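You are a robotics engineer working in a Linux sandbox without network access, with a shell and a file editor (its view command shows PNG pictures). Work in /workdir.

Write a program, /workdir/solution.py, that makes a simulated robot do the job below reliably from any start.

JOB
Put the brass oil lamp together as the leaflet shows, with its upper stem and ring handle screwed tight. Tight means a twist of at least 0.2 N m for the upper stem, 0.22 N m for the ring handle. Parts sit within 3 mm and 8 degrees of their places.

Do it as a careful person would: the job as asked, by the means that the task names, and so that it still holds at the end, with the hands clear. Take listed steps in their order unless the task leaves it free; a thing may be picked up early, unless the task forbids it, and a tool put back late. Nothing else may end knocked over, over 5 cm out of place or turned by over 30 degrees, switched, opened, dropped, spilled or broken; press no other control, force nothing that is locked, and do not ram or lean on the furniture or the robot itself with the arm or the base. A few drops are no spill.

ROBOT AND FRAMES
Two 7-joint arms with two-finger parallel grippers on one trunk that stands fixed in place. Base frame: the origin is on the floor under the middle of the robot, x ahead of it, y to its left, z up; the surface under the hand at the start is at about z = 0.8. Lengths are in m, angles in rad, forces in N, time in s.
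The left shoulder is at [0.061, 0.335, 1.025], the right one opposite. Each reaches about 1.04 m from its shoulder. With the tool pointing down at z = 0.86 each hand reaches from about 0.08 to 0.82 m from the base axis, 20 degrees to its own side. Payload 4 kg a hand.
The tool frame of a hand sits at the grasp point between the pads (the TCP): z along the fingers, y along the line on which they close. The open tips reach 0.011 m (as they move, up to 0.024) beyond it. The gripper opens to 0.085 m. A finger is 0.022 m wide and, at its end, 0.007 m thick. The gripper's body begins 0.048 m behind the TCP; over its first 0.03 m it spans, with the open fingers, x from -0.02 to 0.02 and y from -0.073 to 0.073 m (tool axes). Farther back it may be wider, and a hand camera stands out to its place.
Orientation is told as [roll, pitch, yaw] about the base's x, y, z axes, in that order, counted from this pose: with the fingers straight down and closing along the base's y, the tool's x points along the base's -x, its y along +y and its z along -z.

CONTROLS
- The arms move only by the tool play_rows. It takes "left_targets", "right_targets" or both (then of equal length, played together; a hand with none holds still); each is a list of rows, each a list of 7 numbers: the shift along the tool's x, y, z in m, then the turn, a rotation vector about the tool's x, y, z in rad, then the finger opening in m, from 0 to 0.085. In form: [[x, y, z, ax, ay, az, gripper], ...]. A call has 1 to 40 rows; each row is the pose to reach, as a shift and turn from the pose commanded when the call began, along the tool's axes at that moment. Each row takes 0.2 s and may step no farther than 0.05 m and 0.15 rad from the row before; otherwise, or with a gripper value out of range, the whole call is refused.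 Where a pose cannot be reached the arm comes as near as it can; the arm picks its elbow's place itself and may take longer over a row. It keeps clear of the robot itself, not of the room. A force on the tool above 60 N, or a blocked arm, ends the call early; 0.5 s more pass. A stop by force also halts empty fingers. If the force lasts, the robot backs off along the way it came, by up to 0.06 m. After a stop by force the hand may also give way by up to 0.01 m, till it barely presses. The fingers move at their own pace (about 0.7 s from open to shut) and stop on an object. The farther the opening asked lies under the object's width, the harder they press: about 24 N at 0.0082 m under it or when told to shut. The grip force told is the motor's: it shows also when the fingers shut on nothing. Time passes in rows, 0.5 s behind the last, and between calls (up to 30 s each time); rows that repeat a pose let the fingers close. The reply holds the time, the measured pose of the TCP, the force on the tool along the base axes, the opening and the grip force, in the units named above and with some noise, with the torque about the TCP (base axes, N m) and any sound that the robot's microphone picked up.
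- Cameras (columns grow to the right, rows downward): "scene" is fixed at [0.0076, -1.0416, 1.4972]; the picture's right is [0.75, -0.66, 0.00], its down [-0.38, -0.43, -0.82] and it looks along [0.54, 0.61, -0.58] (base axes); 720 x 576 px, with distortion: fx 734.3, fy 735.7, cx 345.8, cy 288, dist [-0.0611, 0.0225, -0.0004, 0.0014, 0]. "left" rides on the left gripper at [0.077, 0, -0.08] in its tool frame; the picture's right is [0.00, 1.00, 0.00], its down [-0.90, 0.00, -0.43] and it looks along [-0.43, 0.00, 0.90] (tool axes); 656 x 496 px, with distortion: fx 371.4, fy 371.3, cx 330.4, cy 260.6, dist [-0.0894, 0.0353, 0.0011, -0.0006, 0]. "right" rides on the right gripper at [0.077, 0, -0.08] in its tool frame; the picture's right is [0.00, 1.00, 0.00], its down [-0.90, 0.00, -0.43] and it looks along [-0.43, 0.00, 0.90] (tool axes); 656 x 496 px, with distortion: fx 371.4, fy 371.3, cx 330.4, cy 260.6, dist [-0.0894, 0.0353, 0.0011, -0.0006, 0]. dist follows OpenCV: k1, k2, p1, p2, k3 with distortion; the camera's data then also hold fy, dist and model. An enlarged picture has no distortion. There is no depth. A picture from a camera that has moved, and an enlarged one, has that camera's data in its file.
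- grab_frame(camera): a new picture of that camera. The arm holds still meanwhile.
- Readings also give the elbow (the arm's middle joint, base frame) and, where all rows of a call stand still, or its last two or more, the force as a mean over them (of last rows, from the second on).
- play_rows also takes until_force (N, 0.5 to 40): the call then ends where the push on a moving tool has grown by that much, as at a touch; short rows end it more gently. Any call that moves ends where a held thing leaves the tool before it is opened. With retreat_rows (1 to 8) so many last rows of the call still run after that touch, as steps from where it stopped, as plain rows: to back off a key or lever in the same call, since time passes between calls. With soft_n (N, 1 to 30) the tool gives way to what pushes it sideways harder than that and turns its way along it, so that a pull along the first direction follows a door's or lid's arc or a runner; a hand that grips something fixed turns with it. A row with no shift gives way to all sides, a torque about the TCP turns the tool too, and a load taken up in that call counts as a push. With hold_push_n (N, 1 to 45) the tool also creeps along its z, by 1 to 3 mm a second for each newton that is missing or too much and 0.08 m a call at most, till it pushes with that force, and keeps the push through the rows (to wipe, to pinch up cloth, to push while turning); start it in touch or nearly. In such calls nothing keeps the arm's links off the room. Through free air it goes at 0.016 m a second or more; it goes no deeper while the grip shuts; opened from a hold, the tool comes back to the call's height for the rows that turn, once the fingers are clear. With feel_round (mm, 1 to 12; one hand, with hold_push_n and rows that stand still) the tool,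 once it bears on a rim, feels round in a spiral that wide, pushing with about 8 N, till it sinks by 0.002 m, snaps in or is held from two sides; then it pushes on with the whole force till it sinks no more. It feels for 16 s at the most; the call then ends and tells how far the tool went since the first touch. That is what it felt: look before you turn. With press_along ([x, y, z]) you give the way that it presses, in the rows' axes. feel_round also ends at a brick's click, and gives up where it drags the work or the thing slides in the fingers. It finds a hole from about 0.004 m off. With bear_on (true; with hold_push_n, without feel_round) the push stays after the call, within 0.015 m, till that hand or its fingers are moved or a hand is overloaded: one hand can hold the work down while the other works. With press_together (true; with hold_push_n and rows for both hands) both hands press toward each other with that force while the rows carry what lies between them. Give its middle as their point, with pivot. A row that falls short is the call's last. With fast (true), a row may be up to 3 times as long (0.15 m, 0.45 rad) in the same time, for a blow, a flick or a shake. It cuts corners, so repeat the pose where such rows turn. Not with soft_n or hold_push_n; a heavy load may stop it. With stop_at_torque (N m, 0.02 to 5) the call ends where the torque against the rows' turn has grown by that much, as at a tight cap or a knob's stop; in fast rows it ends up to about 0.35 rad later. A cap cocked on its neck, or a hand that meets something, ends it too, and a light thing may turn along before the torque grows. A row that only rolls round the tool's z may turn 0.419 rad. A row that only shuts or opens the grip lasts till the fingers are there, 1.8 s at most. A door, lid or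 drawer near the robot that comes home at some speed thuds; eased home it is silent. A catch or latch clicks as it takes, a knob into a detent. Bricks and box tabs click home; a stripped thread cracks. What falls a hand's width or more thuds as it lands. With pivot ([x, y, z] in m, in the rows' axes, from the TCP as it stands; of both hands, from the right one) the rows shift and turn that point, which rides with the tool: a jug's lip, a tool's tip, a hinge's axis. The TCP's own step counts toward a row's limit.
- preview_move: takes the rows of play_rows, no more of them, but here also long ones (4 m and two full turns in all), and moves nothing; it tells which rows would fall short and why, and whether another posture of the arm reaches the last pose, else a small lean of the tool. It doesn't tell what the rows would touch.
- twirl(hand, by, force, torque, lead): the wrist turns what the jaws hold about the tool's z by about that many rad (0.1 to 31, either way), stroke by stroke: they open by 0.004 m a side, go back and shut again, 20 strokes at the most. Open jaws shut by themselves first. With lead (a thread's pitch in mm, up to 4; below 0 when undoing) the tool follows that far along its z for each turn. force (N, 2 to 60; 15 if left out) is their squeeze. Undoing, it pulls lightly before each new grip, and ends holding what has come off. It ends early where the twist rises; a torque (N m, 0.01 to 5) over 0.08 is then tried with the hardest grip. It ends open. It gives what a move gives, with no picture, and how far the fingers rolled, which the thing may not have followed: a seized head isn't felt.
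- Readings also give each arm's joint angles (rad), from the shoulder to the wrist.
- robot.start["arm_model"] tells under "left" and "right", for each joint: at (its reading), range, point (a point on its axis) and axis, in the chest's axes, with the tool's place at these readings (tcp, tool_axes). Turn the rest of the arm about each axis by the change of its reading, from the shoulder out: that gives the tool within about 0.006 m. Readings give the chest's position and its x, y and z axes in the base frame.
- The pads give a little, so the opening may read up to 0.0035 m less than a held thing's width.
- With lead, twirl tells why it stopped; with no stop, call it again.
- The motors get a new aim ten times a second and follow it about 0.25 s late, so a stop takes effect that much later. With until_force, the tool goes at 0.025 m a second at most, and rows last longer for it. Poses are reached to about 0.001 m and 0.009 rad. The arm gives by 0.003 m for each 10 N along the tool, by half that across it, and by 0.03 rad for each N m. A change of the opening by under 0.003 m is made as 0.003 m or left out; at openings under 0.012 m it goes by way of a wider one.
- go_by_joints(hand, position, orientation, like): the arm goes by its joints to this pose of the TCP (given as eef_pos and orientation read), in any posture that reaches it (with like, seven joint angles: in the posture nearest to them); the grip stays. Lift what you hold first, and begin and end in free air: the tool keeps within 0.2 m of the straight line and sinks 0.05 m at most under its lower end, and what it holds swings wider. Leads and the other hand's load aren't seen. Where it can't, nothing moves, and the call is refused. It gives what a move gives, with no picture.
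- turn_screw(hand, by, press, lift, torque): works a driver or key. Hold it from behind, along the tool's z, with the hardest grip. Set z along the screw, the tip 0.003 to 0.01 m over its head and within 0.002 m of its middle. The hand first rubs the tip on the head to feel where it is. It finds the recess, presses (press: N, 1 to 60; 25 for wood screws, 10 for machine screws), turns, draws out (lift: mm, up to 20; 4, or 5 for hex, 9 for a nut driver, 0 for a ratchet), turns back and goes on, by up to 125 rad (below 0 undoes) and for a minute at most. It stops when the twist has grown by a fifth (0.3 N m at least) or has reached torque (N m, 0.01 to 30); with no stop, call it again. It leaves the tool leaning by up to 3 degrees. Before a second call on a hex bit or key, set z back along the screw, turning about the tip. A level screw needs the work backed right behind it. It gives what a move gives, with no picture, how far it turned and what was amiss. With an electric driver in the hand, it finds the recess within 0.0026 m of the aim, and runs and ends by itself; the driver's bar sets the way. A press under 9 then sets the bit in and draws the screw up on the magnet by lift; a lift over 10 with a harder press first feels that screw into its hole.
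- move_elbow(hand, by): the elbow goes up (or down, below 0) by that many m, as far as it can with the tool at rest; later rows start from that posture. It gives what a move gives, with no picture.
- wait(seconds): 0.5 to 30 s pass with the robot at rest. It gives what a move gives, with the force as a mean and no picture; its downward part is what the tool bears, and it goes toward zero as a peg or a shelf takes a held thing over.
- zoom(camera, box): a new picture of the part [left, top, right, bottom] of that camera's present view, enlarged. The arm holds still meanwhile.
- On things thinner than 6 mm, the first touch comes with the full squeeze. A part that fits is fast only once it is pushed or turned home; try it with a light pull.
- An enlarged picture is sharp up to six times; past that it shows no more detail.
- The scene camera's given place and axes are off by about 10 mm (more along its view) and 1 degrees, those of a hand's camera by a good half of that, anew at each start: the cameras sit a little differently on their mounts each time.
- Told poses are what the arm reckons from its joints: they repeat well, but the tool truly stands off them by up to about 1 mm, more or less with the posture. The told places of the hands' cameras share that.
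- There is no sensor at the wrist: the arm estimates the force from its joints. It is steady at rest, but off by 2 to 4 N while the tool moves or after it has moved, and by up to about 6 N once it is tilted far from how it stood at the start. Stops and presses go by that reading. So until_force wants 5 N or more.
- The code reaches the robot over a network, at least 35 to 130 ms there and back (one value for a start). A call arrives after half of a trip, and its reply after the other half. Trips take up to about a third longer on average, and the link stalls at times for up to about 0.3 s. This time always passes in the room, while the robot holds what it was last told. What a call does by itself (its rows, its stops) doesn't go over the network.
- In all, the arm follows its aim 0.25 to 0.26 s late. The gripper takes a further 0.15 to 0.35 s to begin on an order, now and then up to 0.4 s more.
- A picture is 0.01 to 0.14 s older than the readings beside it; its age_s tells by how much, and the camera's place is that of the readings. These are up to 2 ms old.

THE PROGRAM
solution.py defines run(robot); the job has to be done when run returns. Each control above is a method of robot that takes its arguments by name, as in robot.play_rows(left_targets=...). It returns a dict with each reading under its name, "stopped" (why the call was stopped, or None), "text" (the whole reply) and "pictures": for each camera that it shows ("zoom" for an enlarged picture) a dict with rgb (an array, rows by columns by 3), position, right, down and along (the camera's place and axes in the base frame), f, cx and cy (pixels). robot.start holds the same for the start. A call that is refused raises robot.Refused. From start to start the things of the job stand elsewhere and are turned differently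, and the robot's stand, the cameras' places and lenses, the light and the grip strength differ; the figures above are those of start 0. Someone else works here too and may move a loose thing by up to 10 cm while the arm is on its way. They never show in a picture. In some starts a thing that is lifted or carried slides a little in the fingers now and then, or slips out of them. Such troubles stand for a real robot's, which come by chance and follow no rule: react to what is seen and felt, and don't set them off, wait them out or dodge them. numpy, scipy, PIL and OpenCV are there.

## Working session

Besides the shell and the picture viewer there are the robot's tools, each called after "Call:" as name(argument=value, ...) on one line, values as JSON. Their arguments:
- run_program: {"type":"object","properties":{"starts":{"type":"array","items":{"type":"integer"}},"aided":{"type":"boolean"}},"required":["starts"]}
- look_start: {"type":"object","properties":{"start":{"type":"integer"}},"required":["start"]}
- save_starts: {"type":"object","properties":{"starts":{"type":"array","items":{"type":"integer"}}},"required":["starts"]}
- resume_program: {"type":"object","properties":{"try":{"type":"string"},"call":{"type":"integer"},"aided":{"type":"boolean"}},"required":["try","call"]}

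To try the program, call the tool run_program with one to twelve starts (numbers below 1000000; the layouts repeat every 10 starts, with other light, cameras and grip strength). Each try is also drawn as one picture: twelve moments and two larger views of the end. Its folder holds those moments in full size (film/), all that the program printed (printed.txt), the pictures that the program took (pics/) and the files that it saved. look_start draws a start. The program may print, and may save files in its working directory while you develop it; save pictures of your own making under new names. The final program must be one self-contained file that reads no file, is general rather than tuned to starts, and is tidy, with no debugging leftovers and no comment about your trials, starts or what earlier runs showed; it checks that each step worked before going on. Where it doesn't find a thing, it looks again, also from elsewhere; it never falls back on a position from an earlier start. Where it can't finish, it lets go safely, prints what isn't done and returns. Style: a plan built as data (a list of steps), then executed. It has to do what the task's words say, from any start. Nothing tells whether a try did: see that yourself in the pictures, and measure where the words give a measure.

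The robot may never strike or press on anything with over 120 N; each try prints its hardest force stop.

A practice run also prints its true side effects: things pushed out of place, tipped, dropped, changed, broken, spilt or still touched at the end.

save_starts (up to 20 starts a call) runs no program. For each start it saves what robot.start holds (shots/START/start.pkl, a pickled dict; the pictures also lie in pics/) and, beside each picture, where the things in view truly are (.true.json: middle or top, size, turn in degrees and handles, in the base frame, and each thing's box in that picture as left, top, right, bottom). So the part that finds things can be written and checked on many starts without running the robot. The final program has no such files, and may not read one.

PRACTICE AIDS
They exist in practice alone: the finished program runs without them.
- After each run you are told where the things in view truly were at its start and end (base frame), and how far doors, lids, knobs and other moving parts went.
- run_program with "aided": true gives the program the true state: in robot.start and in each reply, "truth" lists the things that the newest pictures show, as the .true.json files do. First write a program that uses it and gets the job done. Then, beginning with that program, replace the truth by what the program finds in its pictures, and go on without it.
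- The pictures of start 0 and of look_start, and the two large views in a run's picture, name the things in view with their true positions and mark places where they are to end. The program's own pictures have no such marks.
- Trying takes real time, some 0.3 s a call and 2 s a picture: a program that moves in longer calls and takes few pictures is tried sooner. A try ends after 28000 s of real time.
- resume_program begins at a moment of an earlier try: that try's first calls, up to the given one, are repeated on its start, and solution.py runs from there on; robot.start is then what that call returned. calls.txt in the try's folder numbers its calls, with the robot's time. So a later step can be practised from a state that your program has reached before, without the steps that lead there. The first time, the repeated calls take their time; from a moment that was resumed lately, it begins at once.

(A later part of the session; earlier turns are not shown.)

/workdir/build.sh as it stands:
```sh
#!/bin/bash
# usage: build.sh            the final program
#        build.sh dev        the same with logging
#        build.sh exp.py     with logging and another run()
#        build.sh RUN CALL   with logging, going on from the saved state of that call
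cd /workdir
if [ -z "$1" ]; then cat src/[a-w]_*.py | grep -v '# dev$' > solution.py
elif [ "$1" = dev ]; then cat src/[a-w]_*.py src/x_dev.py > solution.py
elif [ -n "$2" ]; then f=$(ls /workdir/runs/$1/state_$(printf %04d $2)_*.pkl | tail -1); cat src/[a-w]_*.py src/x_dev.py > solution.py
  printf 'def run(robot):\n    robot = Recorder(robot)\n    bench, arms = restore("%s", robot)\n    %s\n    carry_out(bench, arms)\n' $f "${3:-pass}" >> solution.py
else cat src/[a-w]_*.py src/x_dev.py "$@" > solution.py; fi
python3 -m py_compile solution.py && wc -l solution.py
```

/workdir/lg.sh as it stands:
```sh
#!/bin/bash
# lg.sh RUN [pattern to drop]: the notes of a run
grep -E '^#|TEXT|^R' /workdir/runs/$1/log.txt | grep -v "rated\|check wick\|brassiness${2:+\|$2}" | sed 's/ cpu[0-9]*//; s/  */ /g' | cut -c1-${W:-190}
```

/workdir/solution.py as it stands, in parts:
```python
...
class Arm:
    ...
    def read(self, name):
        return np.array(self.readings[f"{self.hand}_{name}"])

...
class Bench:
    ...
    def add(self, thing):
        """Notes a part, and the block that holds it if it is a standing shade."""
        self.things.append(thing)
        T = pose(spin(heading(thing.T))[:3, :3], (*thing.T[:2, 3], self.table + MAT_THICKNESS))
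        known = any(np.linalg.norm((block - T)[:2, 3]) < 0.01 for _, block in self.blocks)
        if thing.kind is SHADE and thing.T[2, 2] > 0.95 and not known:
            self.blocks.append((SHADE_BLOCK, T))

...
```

```bash
cd /workdir && cat tmp/y0.py; echo ------; cat tmp/y22.py; echo ------; cat tmp/y23.py; ls tmp/y*.py
```

```text
def begin(robot, call):
    robot = Recorder(robot)
    start = os.getcwd().split("_")[-1]
    bench, arms = restore(sorted(glob.glob("/workdir/runs/0[345]?_%s/state_%04d_s*" % (start, call)))[0], robot)
    return robot, bench, arms
def above(bench, arms, height):
    """the arm that best comes straight down on the lamp; it goes there with shut fingers"""
    best = None
    for arm in arms.values():
        tools = tool_pose(bench.part(FOOT).T[:3, 3] + height * UP, np.arange(12) * np.pi / 6, 0)
        q, c = arm.chain.postures(tools)
        c = c + 0.1 * effort(q, arm.q)
        k = np.unravel_index(c.argmin(), c.shape)
        if not best or c[k] < best[0]: best = (c[k], arm, arm.chain.follow(q[k], tools[k[0]][None])[-1], tools[k[0]])
    _, arm, q, T = best
    make_way(bench, arm.other)
    travel(bench, arm, q)
    arm.line(T)
    return arm
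LAST = {}
def watch(bench, eye, tag, radius=0.085):
    v = keep(eye.zoom(bench.part(FOOT).T[:3, 3] + 0.125 * UP, radius), "watch")
    T = [t for t in eye.readings["truth"] if t["name"].split()[-1] in ("foot", "baluster", "pan", "bead", "font", "lid", "stem", "holder") and np.hypot(*(np.array(t["centre"][:2]) - bench.part(FOOT).T[:2, 3])) < 0.1]
    s = " ".join("%s %.0f%s z%.0f" % (t["name"].split()[-1][:3], t["yaw"], "/%d" % t["tilt"] if t["tilt"] else "", t["centre"][2] * 1000) for t in T)
    if s != LAST.get(0): note("TRUE", tag, s)
    LAST[0] = s
    return sum(t["name"] == "wick holder" and abs(t["centre"][2] - 0.946) < 0.006 for t in T)
def round_stem(bench, arms):
    step = next_step(bench)
    thing, thread = bench.part(step.kind), step.thread
    arm, stance = winding_stance(bench, arms, thing, thread)
    reach_round(bench, arm, thing, stance, [arm, arm.other], 2 * MM)
    return arm, thing, thread, step
def kicked(bench, eye, tag):
    eye.zoom(bench.part(FOOT).T[:3, 3] + 0.125 * UP, 0.085)
    T = [t for t in eye.readings["truth"] if t["name"].split()[-1] in ("font", "lid", "holder")]
    now, was = np.array([t["yaw"] for t in T]), LAST.get(1)
    LAST[1] = now
    if was is None or len(was) != len(now) or np.abs(wrap((now - was) * DEG)).max() > 4 * DEG:
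        note("KICK" if was is not None else "FIRST", tag, now, [round(t["centre"][2] * 1000) for t in T])
        return was is not None
def closings(bench, arm, tag, n, shut, wide, roll=0.0):
    for k in range(n):
        arm.fingers(shut)
        if kicked(bench, arm.other, "%s shut%d" % (tag, k)): return True
        arm.fingers(wide)
        if roll: arm.roll(roll * (-1) ** (k // 4), 0.3)
        if kicked(bench, arm.other, "%s open%d" % (tag, k)): return True
    note("TRUE calm", tag)
def cycles(bench, arm, eye, tag, n, shut, wide, every=2):
    for k in range(n):
        arm.fingers(shut)
        arm.fingers(wide)
        if k % every == every - 1 and kicked(bench, eye, "%s cycle%d" % (tag, k)): return True
    note("TRUE calm", tag, n)
------
def run(robot):
    robot, bench, arms = begin(robot, 489)
    arm, thing, thread, step = round_stem(bench, arms)
    helper = arm.other
    if not hold_still(bench, helper, thread.brace): return
    kicked(bench, helper, "start")
    for _ in range(3):
        helper.line(shifted(helper.T, -1.2 * MM * UP), 0.3 * MM)
        note("pressed", helper.read("force"), helper.T[:3, 3] / MM)
        if helper.read("force")[2] > 8: break
    if kicked(bench, helper, "pressed"): return
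    cycles(bench, arm, helper, "cup pressed", 30, 23 * MM, 34 * MM)
------
def run(robot):
    robot, bench, arms = begin(robot, 489)
    arm, thing, thread, step = round_stem(bench, arms)
    seat = apply(thing.host.T, np.array(step.seat) * MM)
    w = Winder(arm, thing, thread, seat)
    kicked(bench, arm.other, "start")
    for _ in range(3):
        if arm.roll_left < 5.9: w.roll_back(5.98 - arm.roll_left)
        note("left", arm.roll_left, arm.q)
    for sign in (1,):
        rows = [[0, 0, 0, 0, 0, sign * a, arm.grip] for a in np.arange(1, 18) * 0.41]
        r = robot.robot.preview_move(**{arm.hand + "_targets": rows})
        note("PREVIEW", sign, r["text"][:700], [k for k in r])
    arm.fingers(0)
    start = arm.T
    arm.roll(6.75, 0.4)
    note("rolled", heading(start @ inv(arm.T)), arm.roll_left, arm.q, (arm.T - start)[:3, 3] / MM)
    arm.fingers(34 * MM)
    if kicked(bench, arm.other, "opened"): return
    cycles(bench, arm, arm.other, "after 1.07", 30, 23 * MM, 34 * MM, 3)
tmp/y0.py
tmp/y1.py
tmp/y10.py
tmp/y11.py
tmp/y12.py
tmp/y2.py
tmp/y20.py
tmp/y21.py
tmp/y22.py
tmp/y23.py
tmp/y3.py
tmp/y4.py
tmp/y5.py
tmp/y6.py
tmp/y7.py
tmp/y8.py
tmp/y9.py
```

```bash
cd /workdir && for s in 120 121 122 123 124 125 126 127 128 129; do d=runs/074_start$s; echo $s $(stat -c %y $d/log.txt | cut -c12-19) $(wc -l < $d/calls.txt) $(tail -1 $d/calls.txt | cut -c1-60); done; ls -la --time-style=full-iso tmp/src_backup_074 | head -3; cat runs/074_start129/printed.txt | cut -c1-200 | tail -30
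```

```text
120 22:54:01 806 806 1398.7 s zoom
121 22:53:13 835 835 1468.9 s zoom
122 22:58:29 942 942 1679.1 s zoom
123 22:53:16 806 806 1419.0 s zoom
124 22:49:24 712 712 1243.9 s zoom
125 22:54:25 811 811 1479.8 s zoom
126 22:55:19 802 802 1468.0 s zoom
127 22:47:32 737 737 1284.3 s zoom
128 22:47:00 724 724 1245.2 s zoom
129 23:27:49 1691 1691 3549.6 s go_by_joints
total 184
drwxr-xr-x  2 agent agent  4096 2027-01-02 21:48:58.066046709 +0000 .
drwxr-xr-x 14 agent agent  4096 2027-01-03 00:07:55.746368792 +0000 ..
Setback (screw the upper stem): not in its seat: wick holder, wick holder
Setback (mount the wick holder): not in its seat: wick holder
Setback (mount the wick holder): there is no way to bring the wick holder to its place
Setback (mount the wick holder): the wick holder is not to be seen
Setback (mount the wick holder): the wick holder is not to be seen
Setback (mount the wick holder): the wick holder is not to be seen
Setback (mount the wick holder): the wick holder is not to be seen
Setback (mount the wick holder): the wick holder is not to be seen
Setback (mount the wick holder): the wick holder is not to be seen
Setback (mount the wick holder): the wick holder is not to be seen
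Gave up: the wick holder is not to be seen. Not done: mount the wick holder; screw the upper stem; mount the shade bar; mount the fluted collar; mount the ring handle; screw the ring handle; mount the
```

```bash
cd /workdir && ./lg.sh 074_start129 | grep -n -E "SETBACK|wring|thud|plan wick|search|found|lost" | cut -c1-230 | tail -50; cat src/m_look.py
```

```text
34:R go_by_joints l {'position': [0.808, 0.092, 1.095]} REFUSED it found no way there; nothing moved
76:# 276 plan wick holder 24 1 left 2.18 w16/m3.5 | tilt 10 az -26 camz 0.17 open 34 c 0.11 | tilt 10 az -74 camz 0.17 open 34 c 0.87
88:# 302 plan wick holder 24 1 left 2.33 w16/m3.5 | tilt 25 az -54 camz 0.42 open 34 c 0.28 | tilt 25 az -45 camz 0.42 open 34 c 0.91
100:# 328 plan wick holder 24 1 left 2.02 w16/m2.0 | tilt 15 az -40 camz 0.26 open 34 c 0.10 | tilt 15 az -45 camz 0.26 open 34 c 0.47
112:# 354 plan wick holder 24 1 left 2.45 w16/m3.5 | tilt 0 az -40 camz 0.00 open 34 c 0.49 | tilt 0 az 105 camz -0.00 open 34 c 0.71
150:R go_by_joints r {'position': [0.541, -0.004, 1.044]} REFUSED it found no way there; nothing moved
166:# 480 wring ((6.90 0.40 1.00) (0.00 0.08 0.25)) False 6.90 twist 0.10 [561.19 68.93] 3.73 wound 1.10 25.60 36.7
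167: TEXT heard: thud, thud
168:# 490 wring ((6.90 0.40 1.00) (0.00 0.08 0.25)) False 6.90 twist 0.10 [561.19 68.93] 2.23 wound 2.20 25.60 36.6
169:# 500 wring ((6.90 0.40 1.00) (0.00 0.08 0.25)) False 6.90 twist 0.21 [561.19 68.93] 0.33 wound 3.30 26.90 36.9
170:# 509 wring ((3.17 0.40 1.00) (3.14 0.08 0.25)) True 3.45 twist -0.07 [561.04 69.23] 0.33 wound 3.85 26.90 37.0
171:# 512 wring ((0.60 0.03 0.25)) False 0.60 twist 0.06 [561.04 69.23] 0.53 wound 3.94 26.90 36.6
172:# 515 wring ((2.57 0.08 0.25)) True 0.19 twist -0.09 [561.04 69.23] 0.43 wound 3.97 26.90 17.8
173:# 518 wring ((0.60 0.03 0.25)) True 0.07 twist -0.13 [561.04 69.23] 0.53 wound 3.98 26.90 36.9
174:# 521 wring ((0.60 0.03 0.42)) False 0.59 twist 0.23 [561.04 69.23] 0.63 wound 4.08 25.60 36.5
175:# 526 wring ((3.14 0.08 0.25)) True 0.02 twist -0.05 [561.04 69.23] -0.37 wound 4.08 25.20 18.1
176:# 529 wring ((0.60 0.03 0.25)) True 0.01 twist -0.14 [561.04 69.23] -0.37 wound 4.08 25.20 36.6
177:# 532 wring ((0.60 0.03 0.42)) True 0.08 twist -0.08 [561.04 69.23] -0.37 wound 4.09 25.60 36.7
188:# 551 SETBACK screw the upper stem not in its seat: wick holder, wick holder
192:# 628 plan wick holder 24 1 left 6.03 w16/m2.2 | tilt 4 az 164 camz -0.08 open 34 c 1.35 | tilt 95 az -82 camz -1.00 open 34 c 1.51
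196:R go_by_joints l {'position': [0.659, 0.121, 0.952]} REFUSED it found no way there; nothing moved
206:# 665 SETBACK mount the wick holder not in its seat: wick holder
212:# 759 plan wick holder 24 1 None
213:# 759 plan wick holder 24 4 left 8.54 w16/m3.5 | tilt 12 az -132 camz 0.21 open 34 c 1.05 | tilt 10 az 60 camz 0.17 open 34 c 5.36
214:# 759 plan wick holder 1 4 left 8.54 w16/m3.5 | tilt 12 az -132 camz 0.21 open 34 c 1.05 | tilt 10 az 60 camz 0.17 open 34 c 5.36
219:# 788 plan wick holder 24 1 None
220:# 788 plan wick holder 24 4 left 8.00 w16/m2.9 | tilt 24 az -119 camz -0.41 open 34 c 0.76 | tilt 25 az -120 camz -0.42 open 34 c 5.01
221:# 788 plan wick holder 1 4 left 7.61 w37/m-9.0 | tilt 6 az 154 camz -0.10 open 55 c 0.82 | tilt 6 az -155 camz -0.10 open 55 c 4.87
226:# 816 plan wick holder 24 1 None
227:# 816 plan wick holder 24 4 left 8.80 w16/m3.5 | tilt 20 az -75 camz -0.34 open 34 c 1.50 | tilt 20 az -150 camz -0.34 open 34 c 5.48
228:# 816 plan wick holder 1 4 left 8.37 w37/m-9.0 | tilt 24 az 8 camz 0.40 open 55 c 1.05 | tilt 24 az 22 camz 0.40 open 55 c 5.50
233:# 846 plan wick holder 24 1 None
234:# 846 plan wick holder 24 4 left 8.43 w16/m3.5 | tilt 20 az -61 camz -0.34 open 34 c 1.21 | tilt 20 az -150 camz -0.34 open 34 c 5.40
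235:# 846 plan wick holder 1 4 left 7.93 w37/m-9.0 | tilt 1 az -62 camz 0.00 open 55 c 0.92 | tilt 1 az 122 camz 0.00 open 55 c 5.21
240:# 873 SETBACK mount the wick holder there is no way to bring the wick holder to its place
246:# 975 plan wick holder 24 1 left 5.45 w16/m2.0 | tilt 65 az -60 camz 0.91 open 34 c 0.97 | tilt 25 az -127 camz -0.42 open 34 c 1.87
262:# 1107 SETBACK mount the wick holder the wick holder is not to be seen
268:# 1203 SETBACK mount the wick holder the wick holder is not to be seen
274:# 1299 SETBACK mount the wick holder the wick holder is not to be seen
280:# 1400 SETBACK mount the wick holder the wick holder is not to be seen
286:# 1498 SETBACK mount the wick holder the wick holder is not to be seen
292:# 1595 SETBACK mount the wick holder the wick holder is not to be seen
298:# 1689 SETBACK mount the wick holder the wick holder is not to be seen


# ---------------------------------------------------------------- the survey, and close looks at single parts

SURVEY = ((0.52, 0.42, 0, 35), (0.69, 0.40, -25, 30), (0.70, 0.22, 0, 30), (0.61, 0.03, -25, 27),
          (0.50, 0.02, 45, 35), (0.55, 0.20, 80, 15), (0.45, 0.20, 0, 55), (0.56, 0.30, -70, 20))
SURVEY_HEIGHT, PARKED = 0.33, (0.40, 0.45, 0.36)


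def survey_poses(bench, arm):
    side = SIDE[arm.hand]
    return [tool_pose((x, y * side, bench.table + SURVEY_HEIGHT), yaw * side * DEG, tilt * DEG) for x, y, yaw, tilt in SURVEY]


def survey(bench, arms):
    """Pictures the table in pairs from many sides, sets the cameras by that and maps what stands there."""
    for arm in arms.values():
        parked = tool_pose(np.multiply(PARKED, (1, SIDE[arm.hand], 1)) + bench.table * UP, 0, 25 * DEG)
        arm.line(shifted(arm.T, (parked - arm.T)[:3, 3] * (0, 0, 1)), 0.04)
        arm.rest = posture_for(arm, parked)
    firsts, seconds = [], []
    for arm in arms.values():
        make_way(bench, arm.other)
        for tool in survey_poses(bench, arm):
            q = posture_for(arm, tool)
            if q is not None:
                go_evenly(arm, q)
                firsts.append(arm.frame())
                arm.line(arm.T @ pose(p=0.04 * SIDE[arm.hand] * EY), 0.04)
                seconds.append(arm.frame())
                keep(firsts[-1], "survey"), keep(seconds[-1], "survey")  # dev
    bench.table = calibrate(arms, firsts, bench.table)
    for arm in arms.values():
        balance(arm, firsts, bench.table)
    clouds = [stereo_points(a, arms[b.hand].correct(b)) for a, b in zip(firsts, seconds)]
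    bench.mats, bench.edge = find_mats(firsts, bench.table), find_edge(clouds, bench.table)
    relief = find_relief(firsts, clouds, bench.table)
    bench.clutter = clutter_points(bench, relief)
    take_stock(bench, arms, firsts, 4)
    bench.clutter = clutter_points(bench, relief)


def search(bench, arms):
    """Pictures the table anew, strikes off what no longer lies where it did, and looks for all that is missing."""
    wide = []
    for arm in sorted(arms.values(), key=lambda arm: -effort(arm.q, arm.rest)):
        get_ready(bench, arm)
        for tool in survey_poses(bench, arm):
            postures = (posture_for(arm, shifted(tool, rise * UP)) for rise in (0.0, 0.05))
            if look_from(bench, arm, (q for q in postures if q is not None and Space(bench, arm).room(q[None])[0] > Space.MARGIN)):
                wide.append(arm.frame())
                keep(wide[-1], "wide")  # dev
    for thing in bench.loose:
        thing.lost = thing not in [arm.load for arm in arms.values()] and brassiness(thing, wide) < 0.45
        note("brassiness", thing.kind.name, brassiness(thing, wide))  # dev
    bench.drop_lost()
    take_stock(bench, arms, wide, 4, [site_of(thing) for thing in bench.unseated])


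def site_of(thing):
    return Site(thing.middle, max(0.05, thing.kind.shape.radius + 0.012), [thing.kind])


def find_again(bench, arms, thing):
    """Looks afresh at a thing that may have rolled or toppled."""
    bench.things.remove(thing)
    take_stock(bench, arms, [], 2, [site_of(thing)])


def brassiness(thing, views):
    """How much like brass these views show the place of a thing."""
    points = apply(thing.T, thing.kind.shape.cloud(3 * MM))
    samples = [view.brass[tuple(uv[view.inside(uv)].astype(int).T[::-1])] for view in views for uv in [view.project(points)[0]]]
    brass, shown = np.concatenate(samples).sum(0) + 255.0
    return brass / shown


def get_ready(bench, arm):
    """Clears the way and the sight for an arm that is to look about."""
    make_way(bench, arm.other)
    if not arm.load:
        arm.fingers(WIDE_OPEN)


def take_stock(bench, arms, wide, rounds, hints=()):
    """Has close looks where wide pictures hint at missing parts, and notes those that are there."""
    seen = []
    for _ in range(rounds):
        sites = [next((old for old in seen if np.linalg.norm(old.centre - site.centre) < 8 * MM and site.kinds[0] in old.kinds), site)
                 for site in find_sites(bench, wide, bench.missing)]
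        sites = [site for site in (*hints, *sites) if site not in seen or (site.verdict[2] > 0.3 and len(site.views) < 6)]
        sites = sites[:len(bench.missing) + 1]
        note("sites", len(sites), [k.name for k in bench.missing])  # dev
        examine(bench, arms, sites)
        seen = accept(bench, sites + [site for site in seen if site not in sites])
        if not bench.missing or not sites:
            break


def shows(bench, arm, camera, point, radius):
    """Whether a hand's camera at this pose has the ball about a point in its picture, clear of the fingers and of tall things."""
    x = apply(inv(camera), point)
    fingers = apply(inv(CAMERA), finger_shape(round(arm.gap / MM)).cloud(4 * MM))
    tall = bench.clutter[np.linalg.norm(bench.clutter - point, axis=1) > 2 * radius + 0.03]
    in_the_way = cKDTree(np.linspace(point, camera[:3, 3], 40)).query(tall, distance_upper_bound=0.02)[0] < 0.6 * radius
    return ((np.abs(x[:2]) + radius < x[2] * np.array([0.85, 0.62])).all() and in_the_way.sum() < 6
            and angle_between(fingers, x).min() * x[2] > radius)


def examine(bench, arms, sites):
    """Takes close pictures of each site from sides that are new to it."""
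    def novelty(site, towards):
        return np.min([angle_between(towards, view.eye - site.centre) for view in site.views] + [towards[..., 0] + 9], 0)

    def adds_to(site, arm, tool):
        camera = tool @ CAMERA
        return (shows(bench, arm, camera, site.centre, min(0.5 * site.radius, 0.04))
                and novelty(site, unit(camera[:3, 3] - site.centre)) > 22 * DEG)

    middle = np.mean([T[1, 3] for _, T in bench.mats] or [0.0])
    wanted = {site: max(3, len(site.views) + 2) for site in sites}
    for arm in sorted(arms.values(), key=lambda arm: -effort(arm.q, arm.rest)):
        own = [site for site in sites if (site.centre[1] > middle) == (arm.hand == "left")]
        while own := [site for site in own if len(site.views) < wanted[site]]:
            seed = min(own, key=lambda site: (len(site.views), np.linalg.norm(site.centre - np.mean([s.centre for s in own], 0))))
            had = len(seed.views)
            get_ready(bench, arm)
            postures = vantages(bench, arm, seed.centre, 0.04, (0.33, 0.38, 0.28) if len(own) > 2 else (0.26, 0.32, 0.38),
                                lambda towards: 2 * np.abs(towards[:, 2] - 0.72) + 4 * ramp(novelty(seed, towards), 65 * DEG, 15 * DEG))
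            look_from(bench, arm, (q for q in postures if adds_to(seed, arm, arm.chain.forward(q[None])[0][0])))
            for site in own:
                if adds_to(site, arm, arm.T):
                    site.views.append(arm.zoom(site.centre, site.radius))
                    keep(site.views[-1], "site", centre=site.centre, radius=site.radius, kinds=[k.name for k in site.kinds])  # dev
            own = [site for site in own if site is not seed or len(site.views) > had]


def zoom_on(arm, points, border=8 * MM):
    """An enlarged picture that holds these points."""
    centre = (points.min(0) + points.max(0)) / 2
    return arm.zoom(centre, 1.1 * np.linalg.norm(points - centre, axis=1).max() + border)


def grounded(bench, kind, R, middle):
    """The pose in which a part so turned rests on the table or mat with its middle over a point."""
    T = pose(R, middle - R @ kind.shape.middle)
    low = apply(T, kind.shape.vertices)
    return shifted(T, UP * (bench.ground(low, 0.0) - low[:, 2]).max())
```

```bash
cd /workdir && for d in runs/0[4-7]*_start*; do n=$(grep -c "SETBACK.*not to be seen" $d/log.txt 2>/dev/null); if [ "${n:-0}" -gt 0 ]; then echo "$d $n $(tail -1 $d/printed.txt | cut -c1-90)"; fi; done; cat src/g_arm.py
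```

```text
runs/048_start63 6 Gave up: the baluster is not to be seen. Not done: mount the baluster; mount the drip pan;
runs/048_start67 7 Gave up: the wick holder is not to be seen. Not done: mount the wick holder; mount the wic
runs/048_start68 7 Gave up: the wick holder is not to be seen. Not done: mount the wick holder; screw the upp
runs/050_start87 7 Gave up: the wick holder is not to be seen. Not done: mount the wick holder; screw the upp
runs/051_start94 7 Gave up: the lamp shade is not to be seen. Not done: mount the lamp shade; finish.
runs/051_start95 7 Gave up: the wick holder is not to be seen. Not done: mount the wick holder; screw the upp
runs/051_start97 1 The lamp is together.
runs/051_start98 3 Gave up: the lamp shade is not to be seen. Not done: mount the lamp shade; finish.
runs/051_start99 6 Gave up: the lamp shade is not to be seen. Not done: mount the lamp shade; finish.
runs/071_start103 1 Gave up: the oil font is not to be seen. Not done: mount the oil font; mount the wick hold
runs/071_start107 7 Gave up: the oil font is not to be seen. Not done: mount the oil font; mount the wick hold
runs/071_start109 6 Gave up: the fluted collar is not to be seen. Not done: mount the fluted collar; mount the
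runs/072_start110 7 Gave up: the wick holder is not to be seen. Not done: mount the wick holder; screw the upp
runs/072_start113 1 The lamp is together.
runs/072_start114 6 Gave up: the lamp shade is not to be seen. Not done: mount the lamp shade; finish.
runs/072_start116 8 Gave up: the wick holder is not to be seen. Not done: mount the wick holder; screw the upp
runs/074_start129 7 Gave up: the wick holder is not to be seen. Not done: mount the wick holder; screw the upp


# ---------------------------------------------------------------- one arm of the robot

class Trouble(Exception):
    """A move or a check went wrong."""


class Slip(Trouble):
    """The held thing has left the fingers."""


class Refusal(Trouble):
    """The robot would not do as it was told, and has not moved."""


TOOL_DOWN = np.diag([-1.0, 1.0, -1.0])
LOST_HOLD = "left the tool"


def tool_pose(p, yaw, tilt):
    """The tool leaning toward the heading yaw by tilt, with its camera on the upper side."""
    R = spin(np.add(yaw, np.pi))[..., :3, :3] @ TOOL_DOWN @ rot(np.multiply.outer(tilt, EY))
    return pose(R, p)


def between(A, B, step, turn=0.12):
    """Evenly spaced poses on the straight way from A to B, without A."""
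    shift, twist = B[:3, 3] - A[:3, 3], rotvec(B[:3, :3] @ A[:3, :3].T)
    count = int(max(1, np.ceil(np.linalg.norm(shift) / step), np.ceil(np.linalg.norm(twist) / turn)))
    share = np.arange(1, count + 1)[:, None] / count
    return pose(rot(share * twist) @ A[:3, :3], A[:3, 3] + share * shift)


def rolling(by, step):
    """The shifts and turns that roll a tool about its own axis."""
    return np.outer(np.linspace(0, by, 1 + int(np.ceil(abs(by) / step)))[1:], (0, 0, 0, 0, 0, 1))


class Arm:
    def __init__(self, robot, hand, readings):
        self.robot, self.hand, self.readings = robot, hand, readings
        chest = pose(np.array(readings["chest axes"]).T, readings["chest position"])
        self.chain = Chain(readings["arm_model"][hand], chest, SIDE[hand])
        self.lens = {key: readings["pictures"][hand][key] for key in ("f", "cx", "cy", "dist")}
        self.mount, self.camera_slide, self.camera_offset, self.offset = np.eye(4), np.eye(4), np.zeros(3), np.zeros(3)
        self.grip, self.gain = WIDE_OPEN, np.ones(3, np.float32)
        self.trail, self.shunned = [], []
        self.load = self.hold = self.origin = self.stance = self.other = self.rest = None

    def read(self, name):
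        return np.array(self.readings[f"{self.hand}_{name}"])

    @property
    def told(self):
        return pose(Rotation.from_euler("xyz", self.read("orientation")).as_matrix() @ TOOL_DOWN, self.read("eef_pos"))

    @property
    def T(self):
        return shifted(self.told, self.offset)

    @property
    def q(self):
        return self.read("joint angles")

    @property
    def gap(self):
        return float(self.read("finger_gap"))

    @property
    def body(self):
        return finger_shape(round(self.gap / MM), None), self.T

    @property
    def roll_left(self):
        """How far the last joint can still roll the tool clockwise."""
        return self.chain.limit[6, 1] - self.q[6] * np.sign(self.chain.axes[6] @ self.chain.home[:3, 2])

    def call(self, control, **arguments):
        """Uses a control, and checks that nothing has stopped it but what was asked to."""
        try:
            reply = getattr(self.robot, control)(**arguments)
        except self.robot.Refused as refusal:
            raise Refusal(f"{control} was refused: {refusal}") from None
        self.readings.update({key: value for key, value in reply.items() if key != "pictures"})
        stopped, thing = reply.get("stopped") or "", self.load
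        if thing:
            thing.T = self.T @ self.hold
            if LOST_HOLD in stopped or (self.gap < 2 * MM and thing.kind is not SHADE):
                self.load, thing.lost = None, True
                raise Slip(f"the {thing.kind.name} slipped out of the fingers")
        if stopped and LOST_HOLD not in stopped and not {"until_force", "stop_at_torque", "feel_round"} & set(arguments):
            raise Trouble(f"the {self.hand} arm was stopped: {stopped}")
        return reply

    def targets(self, steps):
        return {f"{self.hand}_targets": np.c_[steps, np.full(len(steps), self.grip)].tolist()}

    def play(self, steps, **options):
        """Plays rows of shifts and turns; tells whether a touch or a twist ended them."""
        stopped = self.call("play_rows", **self.targets(steps), **options)["stopped"]
        return bool(stopped) and LOST_HOLD not in stopped

    def rows(self, tools, **options):
        """Takes the tool through these poses; tells whether a touch stopped it."""
        for first in range(0, len(tools), 40):
            D = inv(tools[first - 1] if first else self.T) @ tools[first:first + 40]
            if self.play(np.c_[D[:, :3, 3], rotvec(D[:, :3, :3])], **options):
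                return True
        if np.linalg.norm((tools[-1] - self.T)[:3, 3]) > 12 * MM:
            raise Trouble(f"the {self.hand} arm fell short")
        return False

    def line(self, goal, step=0.02, **options):
        return self.rows(between(self.T, goal, step), **options)

    def roll(self, by, step, **options):
        """Turns the tool about its own axis; tells whether a twist stopped it."""
        return self.play(rolling(by, step), **options)

    def can_roll(self, by):
        """Whether the wrist, helped by the elbow, can turn the tool so far about its own axis."""
        return "fall short" not in self.call("preview_move", **self.targets(rolling(by, 0.4)))["text"]

    def fingers(self, opening):
        opening = float(np.clip(opening, 0, WIDE_OPEN))
        if opening != self.grip:
            self.grip = opening
            self.play(np.zeros((1, 6)))
            if self.readings["stopped"]:
                self.play(np.zeros((1, 6)))

    def swing_to(self, q):
        """Goes by the joints to this posture."""
        T = self.chain.forward(q[None])[0][0]
        angles = Rotation.from_matrix(T[:3, :3] @ TOOL_DOWN).as_euler("xyz")
        self.call("go_by_joints", hand=self.hand, position=T[:3, 3].tolist(), orientation=angles.tolist(), like=q.tolist())

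    def correct(self, view):
        view.T = shifted(view.told @ self.camera_slide @ self.mount, self.camera_offset + self.offset)
        view.tool, view.gain = shifted(view.told_tool, self.offset), self.gain
        return view

    def frame(self):
        picture = self.call("grab_frame", camera=self.hand)["pictures"][self.hand]
        return self.correct(View(picture, self.hand, self.gap, self.told))

    def zoom(self, centre, radius):
        """An enlarged picture of the ball about centre."""
        lens, size = self.lens, np.array([656, 496])
        x = apply(inv(self.T @ CAMERA @ self.mount), centre)
        uv = x[:2] / max(x[2], 0.03)
        spread = min(uv @ uv, 1.5)
        uv = uv * (1 + lens["dist"][0] * spread + lens["dist"][1] * spread ** 2) * lens["f"] + (lens["cx"], lens["cy"])
        half = np.clip(lens["f"] * radius / max(x[2], 0.03), 41, 248) * size / size[1]
        uv = np.clip(uv, half, size - half)
        box = np.r_[uv - half, uv + half].round().astype(int).tolist()
        picture = self.call("zoom", camera=self.hand, box=box)["pictures"]["zoom"]
        return self.correct(View(picture, self.hand, self.gap, self.told))
```

```bash
cd /workdir && for d in runs/0[4-7]*_start*; do n=$(grep -c "thud" $d/log.txt 2>/dev/null); if [ "${n:-0}" -gt 0 ] && [ $(wc -l < $d/calls.txt) -gt 600 ]; then echo "$d $(./lg.sh $(basename $d) | grep -A1 thud | grep -v '^--' | cut -c1-70 | tr '\n' '|' | cut -c1-260)"; fi; done 2>/dev/null | tail -40
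```

```text
runs/045_start51  TEXT heard: thud, thud, thud, thud|# 506 TRUE pushed foot -76 balu -110 pan 140 bead -150 font -46 hold 1|
runs/048_start63  TEXT heard: thud|# 183 slid [-2.68 1.33 0. ]| TEXT heard: thud, thud, thud, thud|# 195 slid [-0.06 -0.04 0. ]|
runs/048_start66  TEXT heard: thud | stops so far: 1, the hardest at 88 N|# 696 SETBACK mount the ring handle the right arm was stopped: stopped| TEXT heard: thud | stops so far: 1, the hardest at 88 N|R go_by_joints r {'position': [0.595, 0.061, 1.095]} REFUSED it found | TEX
runs/048_start67  TEXT heard: thud, thud, thud, thud|# 741 plan upper stem 24 1 left 1.33 w8 | tilt 7 az 164 camz -0.12 ope|
runs/048_start68  TEXT heard: thud, thud, thud, thud|# 432 wring 3.14 0.25 False 2.95 twist 0.08 [606.38 119.56] 6.14 6.16 |
runs/049_start73  TEXT heard: thud|# 934 slid [ 0.22 -1.24 -0. ]|
runs/050_start82  TEXT heard: thud, thud, thud|# 856 plan lamp shade 2 1 right 0.77 w2 | tilt 65 az 46 camz 0.91 open|
runs/050_start87  TEXT heard: thud, thud, thud|# 478 wring 3.14 0.25 False 3.13 twist 0.05 [594.13 -38.73] 3.95 wound|
runs/051_start91  TEXT heard: thud|# 241 SETBACK mount the brass bead the brass bead slipped out of the f|
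runs/051_start93  TEXT heard: thud|# 437 wring 3.14 0.25 False 2.83 twist -0.09 [559.11 -39.12] 4.14 woun|
runs/051_start94  TEXT heard: thud|# 657 slid [ 0.31 0.38 -0. ]|
runs/051_start95  TEXT heard: thud, thud|# 453 wring 3.14 0.25 False 3.00 twist 0.06 [564.01 93.88] 4.63 wound |
runs/051_start96  TEXT heard: thud|# 730 slid [ 0.1 -0.41 -0. ]|
runs/051_start97  TEXT heard: thud|# 256 SETBACK mount the baluster the baluster slipped out of the finge| TEXT heard: thud|# 1326 slid [-0.22 -0.24 -0. ]|
runs/051_start98  TEXT heard: thud|# 853 slid [-0.11 -0.05 -0. ]| TEXT heard: thud, thud|# 1228 SETBACK mount the lamp shade the lamp shade slipped out of the |
runs/051_start99  TEXT heard: thud, thud|# 559 slide False [-0.16 1.35 0.21]| TEXT heard: thud| TEXT heard: thud, thud, thud|# 1026 slid [-0.08 0.45 0. ]|
runs/071_start103  TEXT heard: thud, thud, thud|# 1153 entry True [ 1.28 -4.62 -5.58]| TEXT heard: thud, thud|# 1158 slid [ 0.6 0.19 -0. ]| TEXT heard: thud|# 1870 line up [-0.22 0.46 -0. ] [ 0.35 -0.8 -0.63] (0.13 0.23 0.19 0.| TEXT heard: thud, thud|R go_by_joints l {'positio
runs/071_start107  TEXT heard: thud, thud| TEXT heard: thud, thud, thud, thud|# 941 slid [-0.6 -1.15 0. ]| TEXT heard: thud|# 1037 SETBACK mount the lamp shade the lamp shade slipped out of the | TEXT heard: thud|# 1078 sites 7 (shade bar lamp shade wick holder wick holder wick
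runs/072_start110  TEXT heard: thud| TEXT heard: thud, thud, thud, thud|# 584 wring 3.14 0.25 False 3.15 twist 0.07 [615.68 -90.47] 1.56 wound|
runs/072_start114  TEXT heard: thud|# 485 wring 3.14 0.25 False 3.15 twist 0.13 [573.49 -89.24] 1.24 wound| TEXT heard: thud|# 845 slid [-0.15 -0.03 0. ]|
runs/072_start116  TEXT heard: thud, thud|# 443 slid [ 0.69 -0.24 0. ]|
runs/074_start121  TEXT heard: thud|# 574 SETBACK mount the ring handle the ring handle slipped out of the|
runs/074_start129  TEXT heard: thud, thud|# 490 wring ((6.90 0.40 1.00) (0.00 0.08 0.25)) False 6.90 twist 0.10 |
```

```bash
cd /workdir && ./build.sh && python3 -m pyflakes solution.py 2>&1 | head; cat > tmp/unused.py <<'E'
import ast,re,collections
src=open('/workdir/solution.py').read()
tree=ast.parse(src)
names=collections.Counter(re.findall(r'[A-Za-z_][A-Za-z_0-9]*',src))
defs=set()
for n in ast.walk(tree):
    if isinstance(n,(ast.FunctionDef,ast.ClassDef)): defs.add(n.name)
    if isinstance(n,ast.Name) and isinstance(n.ctx,ast.Store): defs.add(n.id)
    if isinstance(n,ast.Attribute) and isinstance(n.ctx,ast.Store): defs.add(n.attr)
    if isinstance(n,ast.arg): defs.add(n.arg)
    if isinstance(n,(ast.Import,ast.ImportFrom)):
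        for a in n.names: defs.add(a.asname or a.name)
print([d for d in defs if names[d]<2])
for f in ast.walk(tree):
    if isinstance(f,ast.FunctionDef):
        st={n.id for n in ast.walk(f) if isinstance(n,ast.Name) and isinstance(n.ctx,ast.Store)}|{a.arg for a in f.args.args}
        ld={n.id for n in ast.walk(f) if isinstance(n,ast.Name) and isinstance(n.ctx,ast.Load)}
        u=[s for s in st-ld if s not in('_','self')]
        if u: print(f.name,u)
E
python3 -m tmp.unused; grep -n -E "note\(|keep\(|spy\(|checkpoint|describe|Recorder|truth|open\(" solution.py | head; awk 'length>150' solution.py | wc -l; sed -n 1,60p solution.py
```

```text
2846 solution.py
python3.13: No module named pyflakes
['__getitem__', '__str__']
find_mats ['g']
brass_plan ['layer']
stand ['step']
finish ['step']
0
"""Puts the brass oil lamp together as its leaflet shows."""
import contextlib
import copy
import functools
import itertools
from dataclasses import dataclass, field, replace

import cv2
import numpy as np
from scipy import ndimage, stats
from scipy.spatial import ConvexHull, cKDTree
from scipy.spatial.transform import Rotation, Slerp

cv2.setNumThreads(1)

MM = 0.001
DEG = np.pi / 180
EX, EY, UP = np.eye(3)
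HANDS = ("left", "right")
SIDE = {"left": 1, "right": -1}


# ---------------------------------------------------------------- poses

def unit(v):
    v = np.asarray(v, float)
    return v / np.maximum(np.linalg.norm(v, axis=-1, keepdims=True), 1e-12)


def ramp(x, zero, one):
    return np.clip((x - zero) / (one - zero), 0, 1)


def rot(vector):
    return Rotation.from_rotvec(vector).as_matrix()


def rotvec(R):
    return Rotation.from_matrix(R).as_rotvec()


def pose(R=np.eye(3), p=(0.0, 0.0, 0.0)):
    """A 4 x 4 pose, or a stack of them."""
    R, p = np.asarray(R), np.asarray(p)
    T = np.zeros(np.broadcast_shapes(R.shape[:-2], p.shape[:-1]) + (4, 4))
    T[..., :3, :3], T[..., :3, 3], T[..., 3, 3] = R, p, 1
    return T


def inv(T):
    R = np.swapaxes(T[..., :3, :3], -1, -2)
    return pose(R, -(R @ T[..., :3, 3:])[..., 0])


def apply(T, points):
    return np.asarray(points) @ T[:3, :3].T + T[:3, 3]


def shifted(T, by):
    return pose(T[..., :3, :3], T[..., :3, 3] + by)
```

```bash
cd /workdir && grep -n "#" solution.py | cut -c1-170
```

```text
23:# ---------------------------------------------------------------- poses
95:# ---------------------------------------------------------------- shapes
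174:# ---------------------------------------------------------------- the lamp's parts, in mm, each standing upright
285:# ---------------------------------------------------------------- the gripper, in its tool frame
357:# ---------------------------------------------------------------- pictures
419:# ---------------------------------------------------------------- fitting shapes to pictures
582:# ---------------------------------------------------------------- an arm's kinematics
679:# ---------------------------------------------------------------- one arm of the robot
838:# ---------------------------------------------------------------- what stands on the table, and ways round it
1070:# ---------------------------------------------------------------- what the first pictures tell of cameras and table
1306:# ---------------------------------------------------------------- where wide pictures show brass
1400:# ---------------------------------------------------------------- telling which part lies at a site, and how
1537:# ---------------------------------------------------------------- ways to hold a part
1540:# Grips on a shade that has fallen flat: width and height in mm, turn of the closing line from across it in degrees, cost.
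1637:# ---------------------------------------------------------------- choosing how to take a part and put it down
1641:ON_GROUND = -2.2 * MM  # a flat thing is only caught with the fingertips resting on the table
1795:# ---------------------------------------------------------------- getting about and choosing where to look from
1873:# ---------------------------------------------------------------- the survey, and close looks at single parts
2016:# ---------------------------------------------------------------- measuring parts in the hand and on the lamp
2142:# ---------------------------------------------------------------- taking and putting down
2144:SINKING = 26 * MM  # how far a part may slide down in the fingers and still be held
2267:# ---------------------------------------------------------------- sliding a part into its seat
2310:# ---------------------------------------------------------------- screwing
2313:BRISK, STEADY, SLOW = 0.4, 0.08, 0.03  # rolls in a row
2465:# ---------------------------------------------------------------- room on the table
2526:# ---------------------------------------------------------------- the steps
2530:FOOT_SLIDE = 0.07  # the heavy foot may sink this far in the fingers
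2531:BAR_LEAD = 4 * DEG  # tightening the ring handle draws the bar round by about this much
2789:# ---------------------------------------------------------------- carrying out the plan
```

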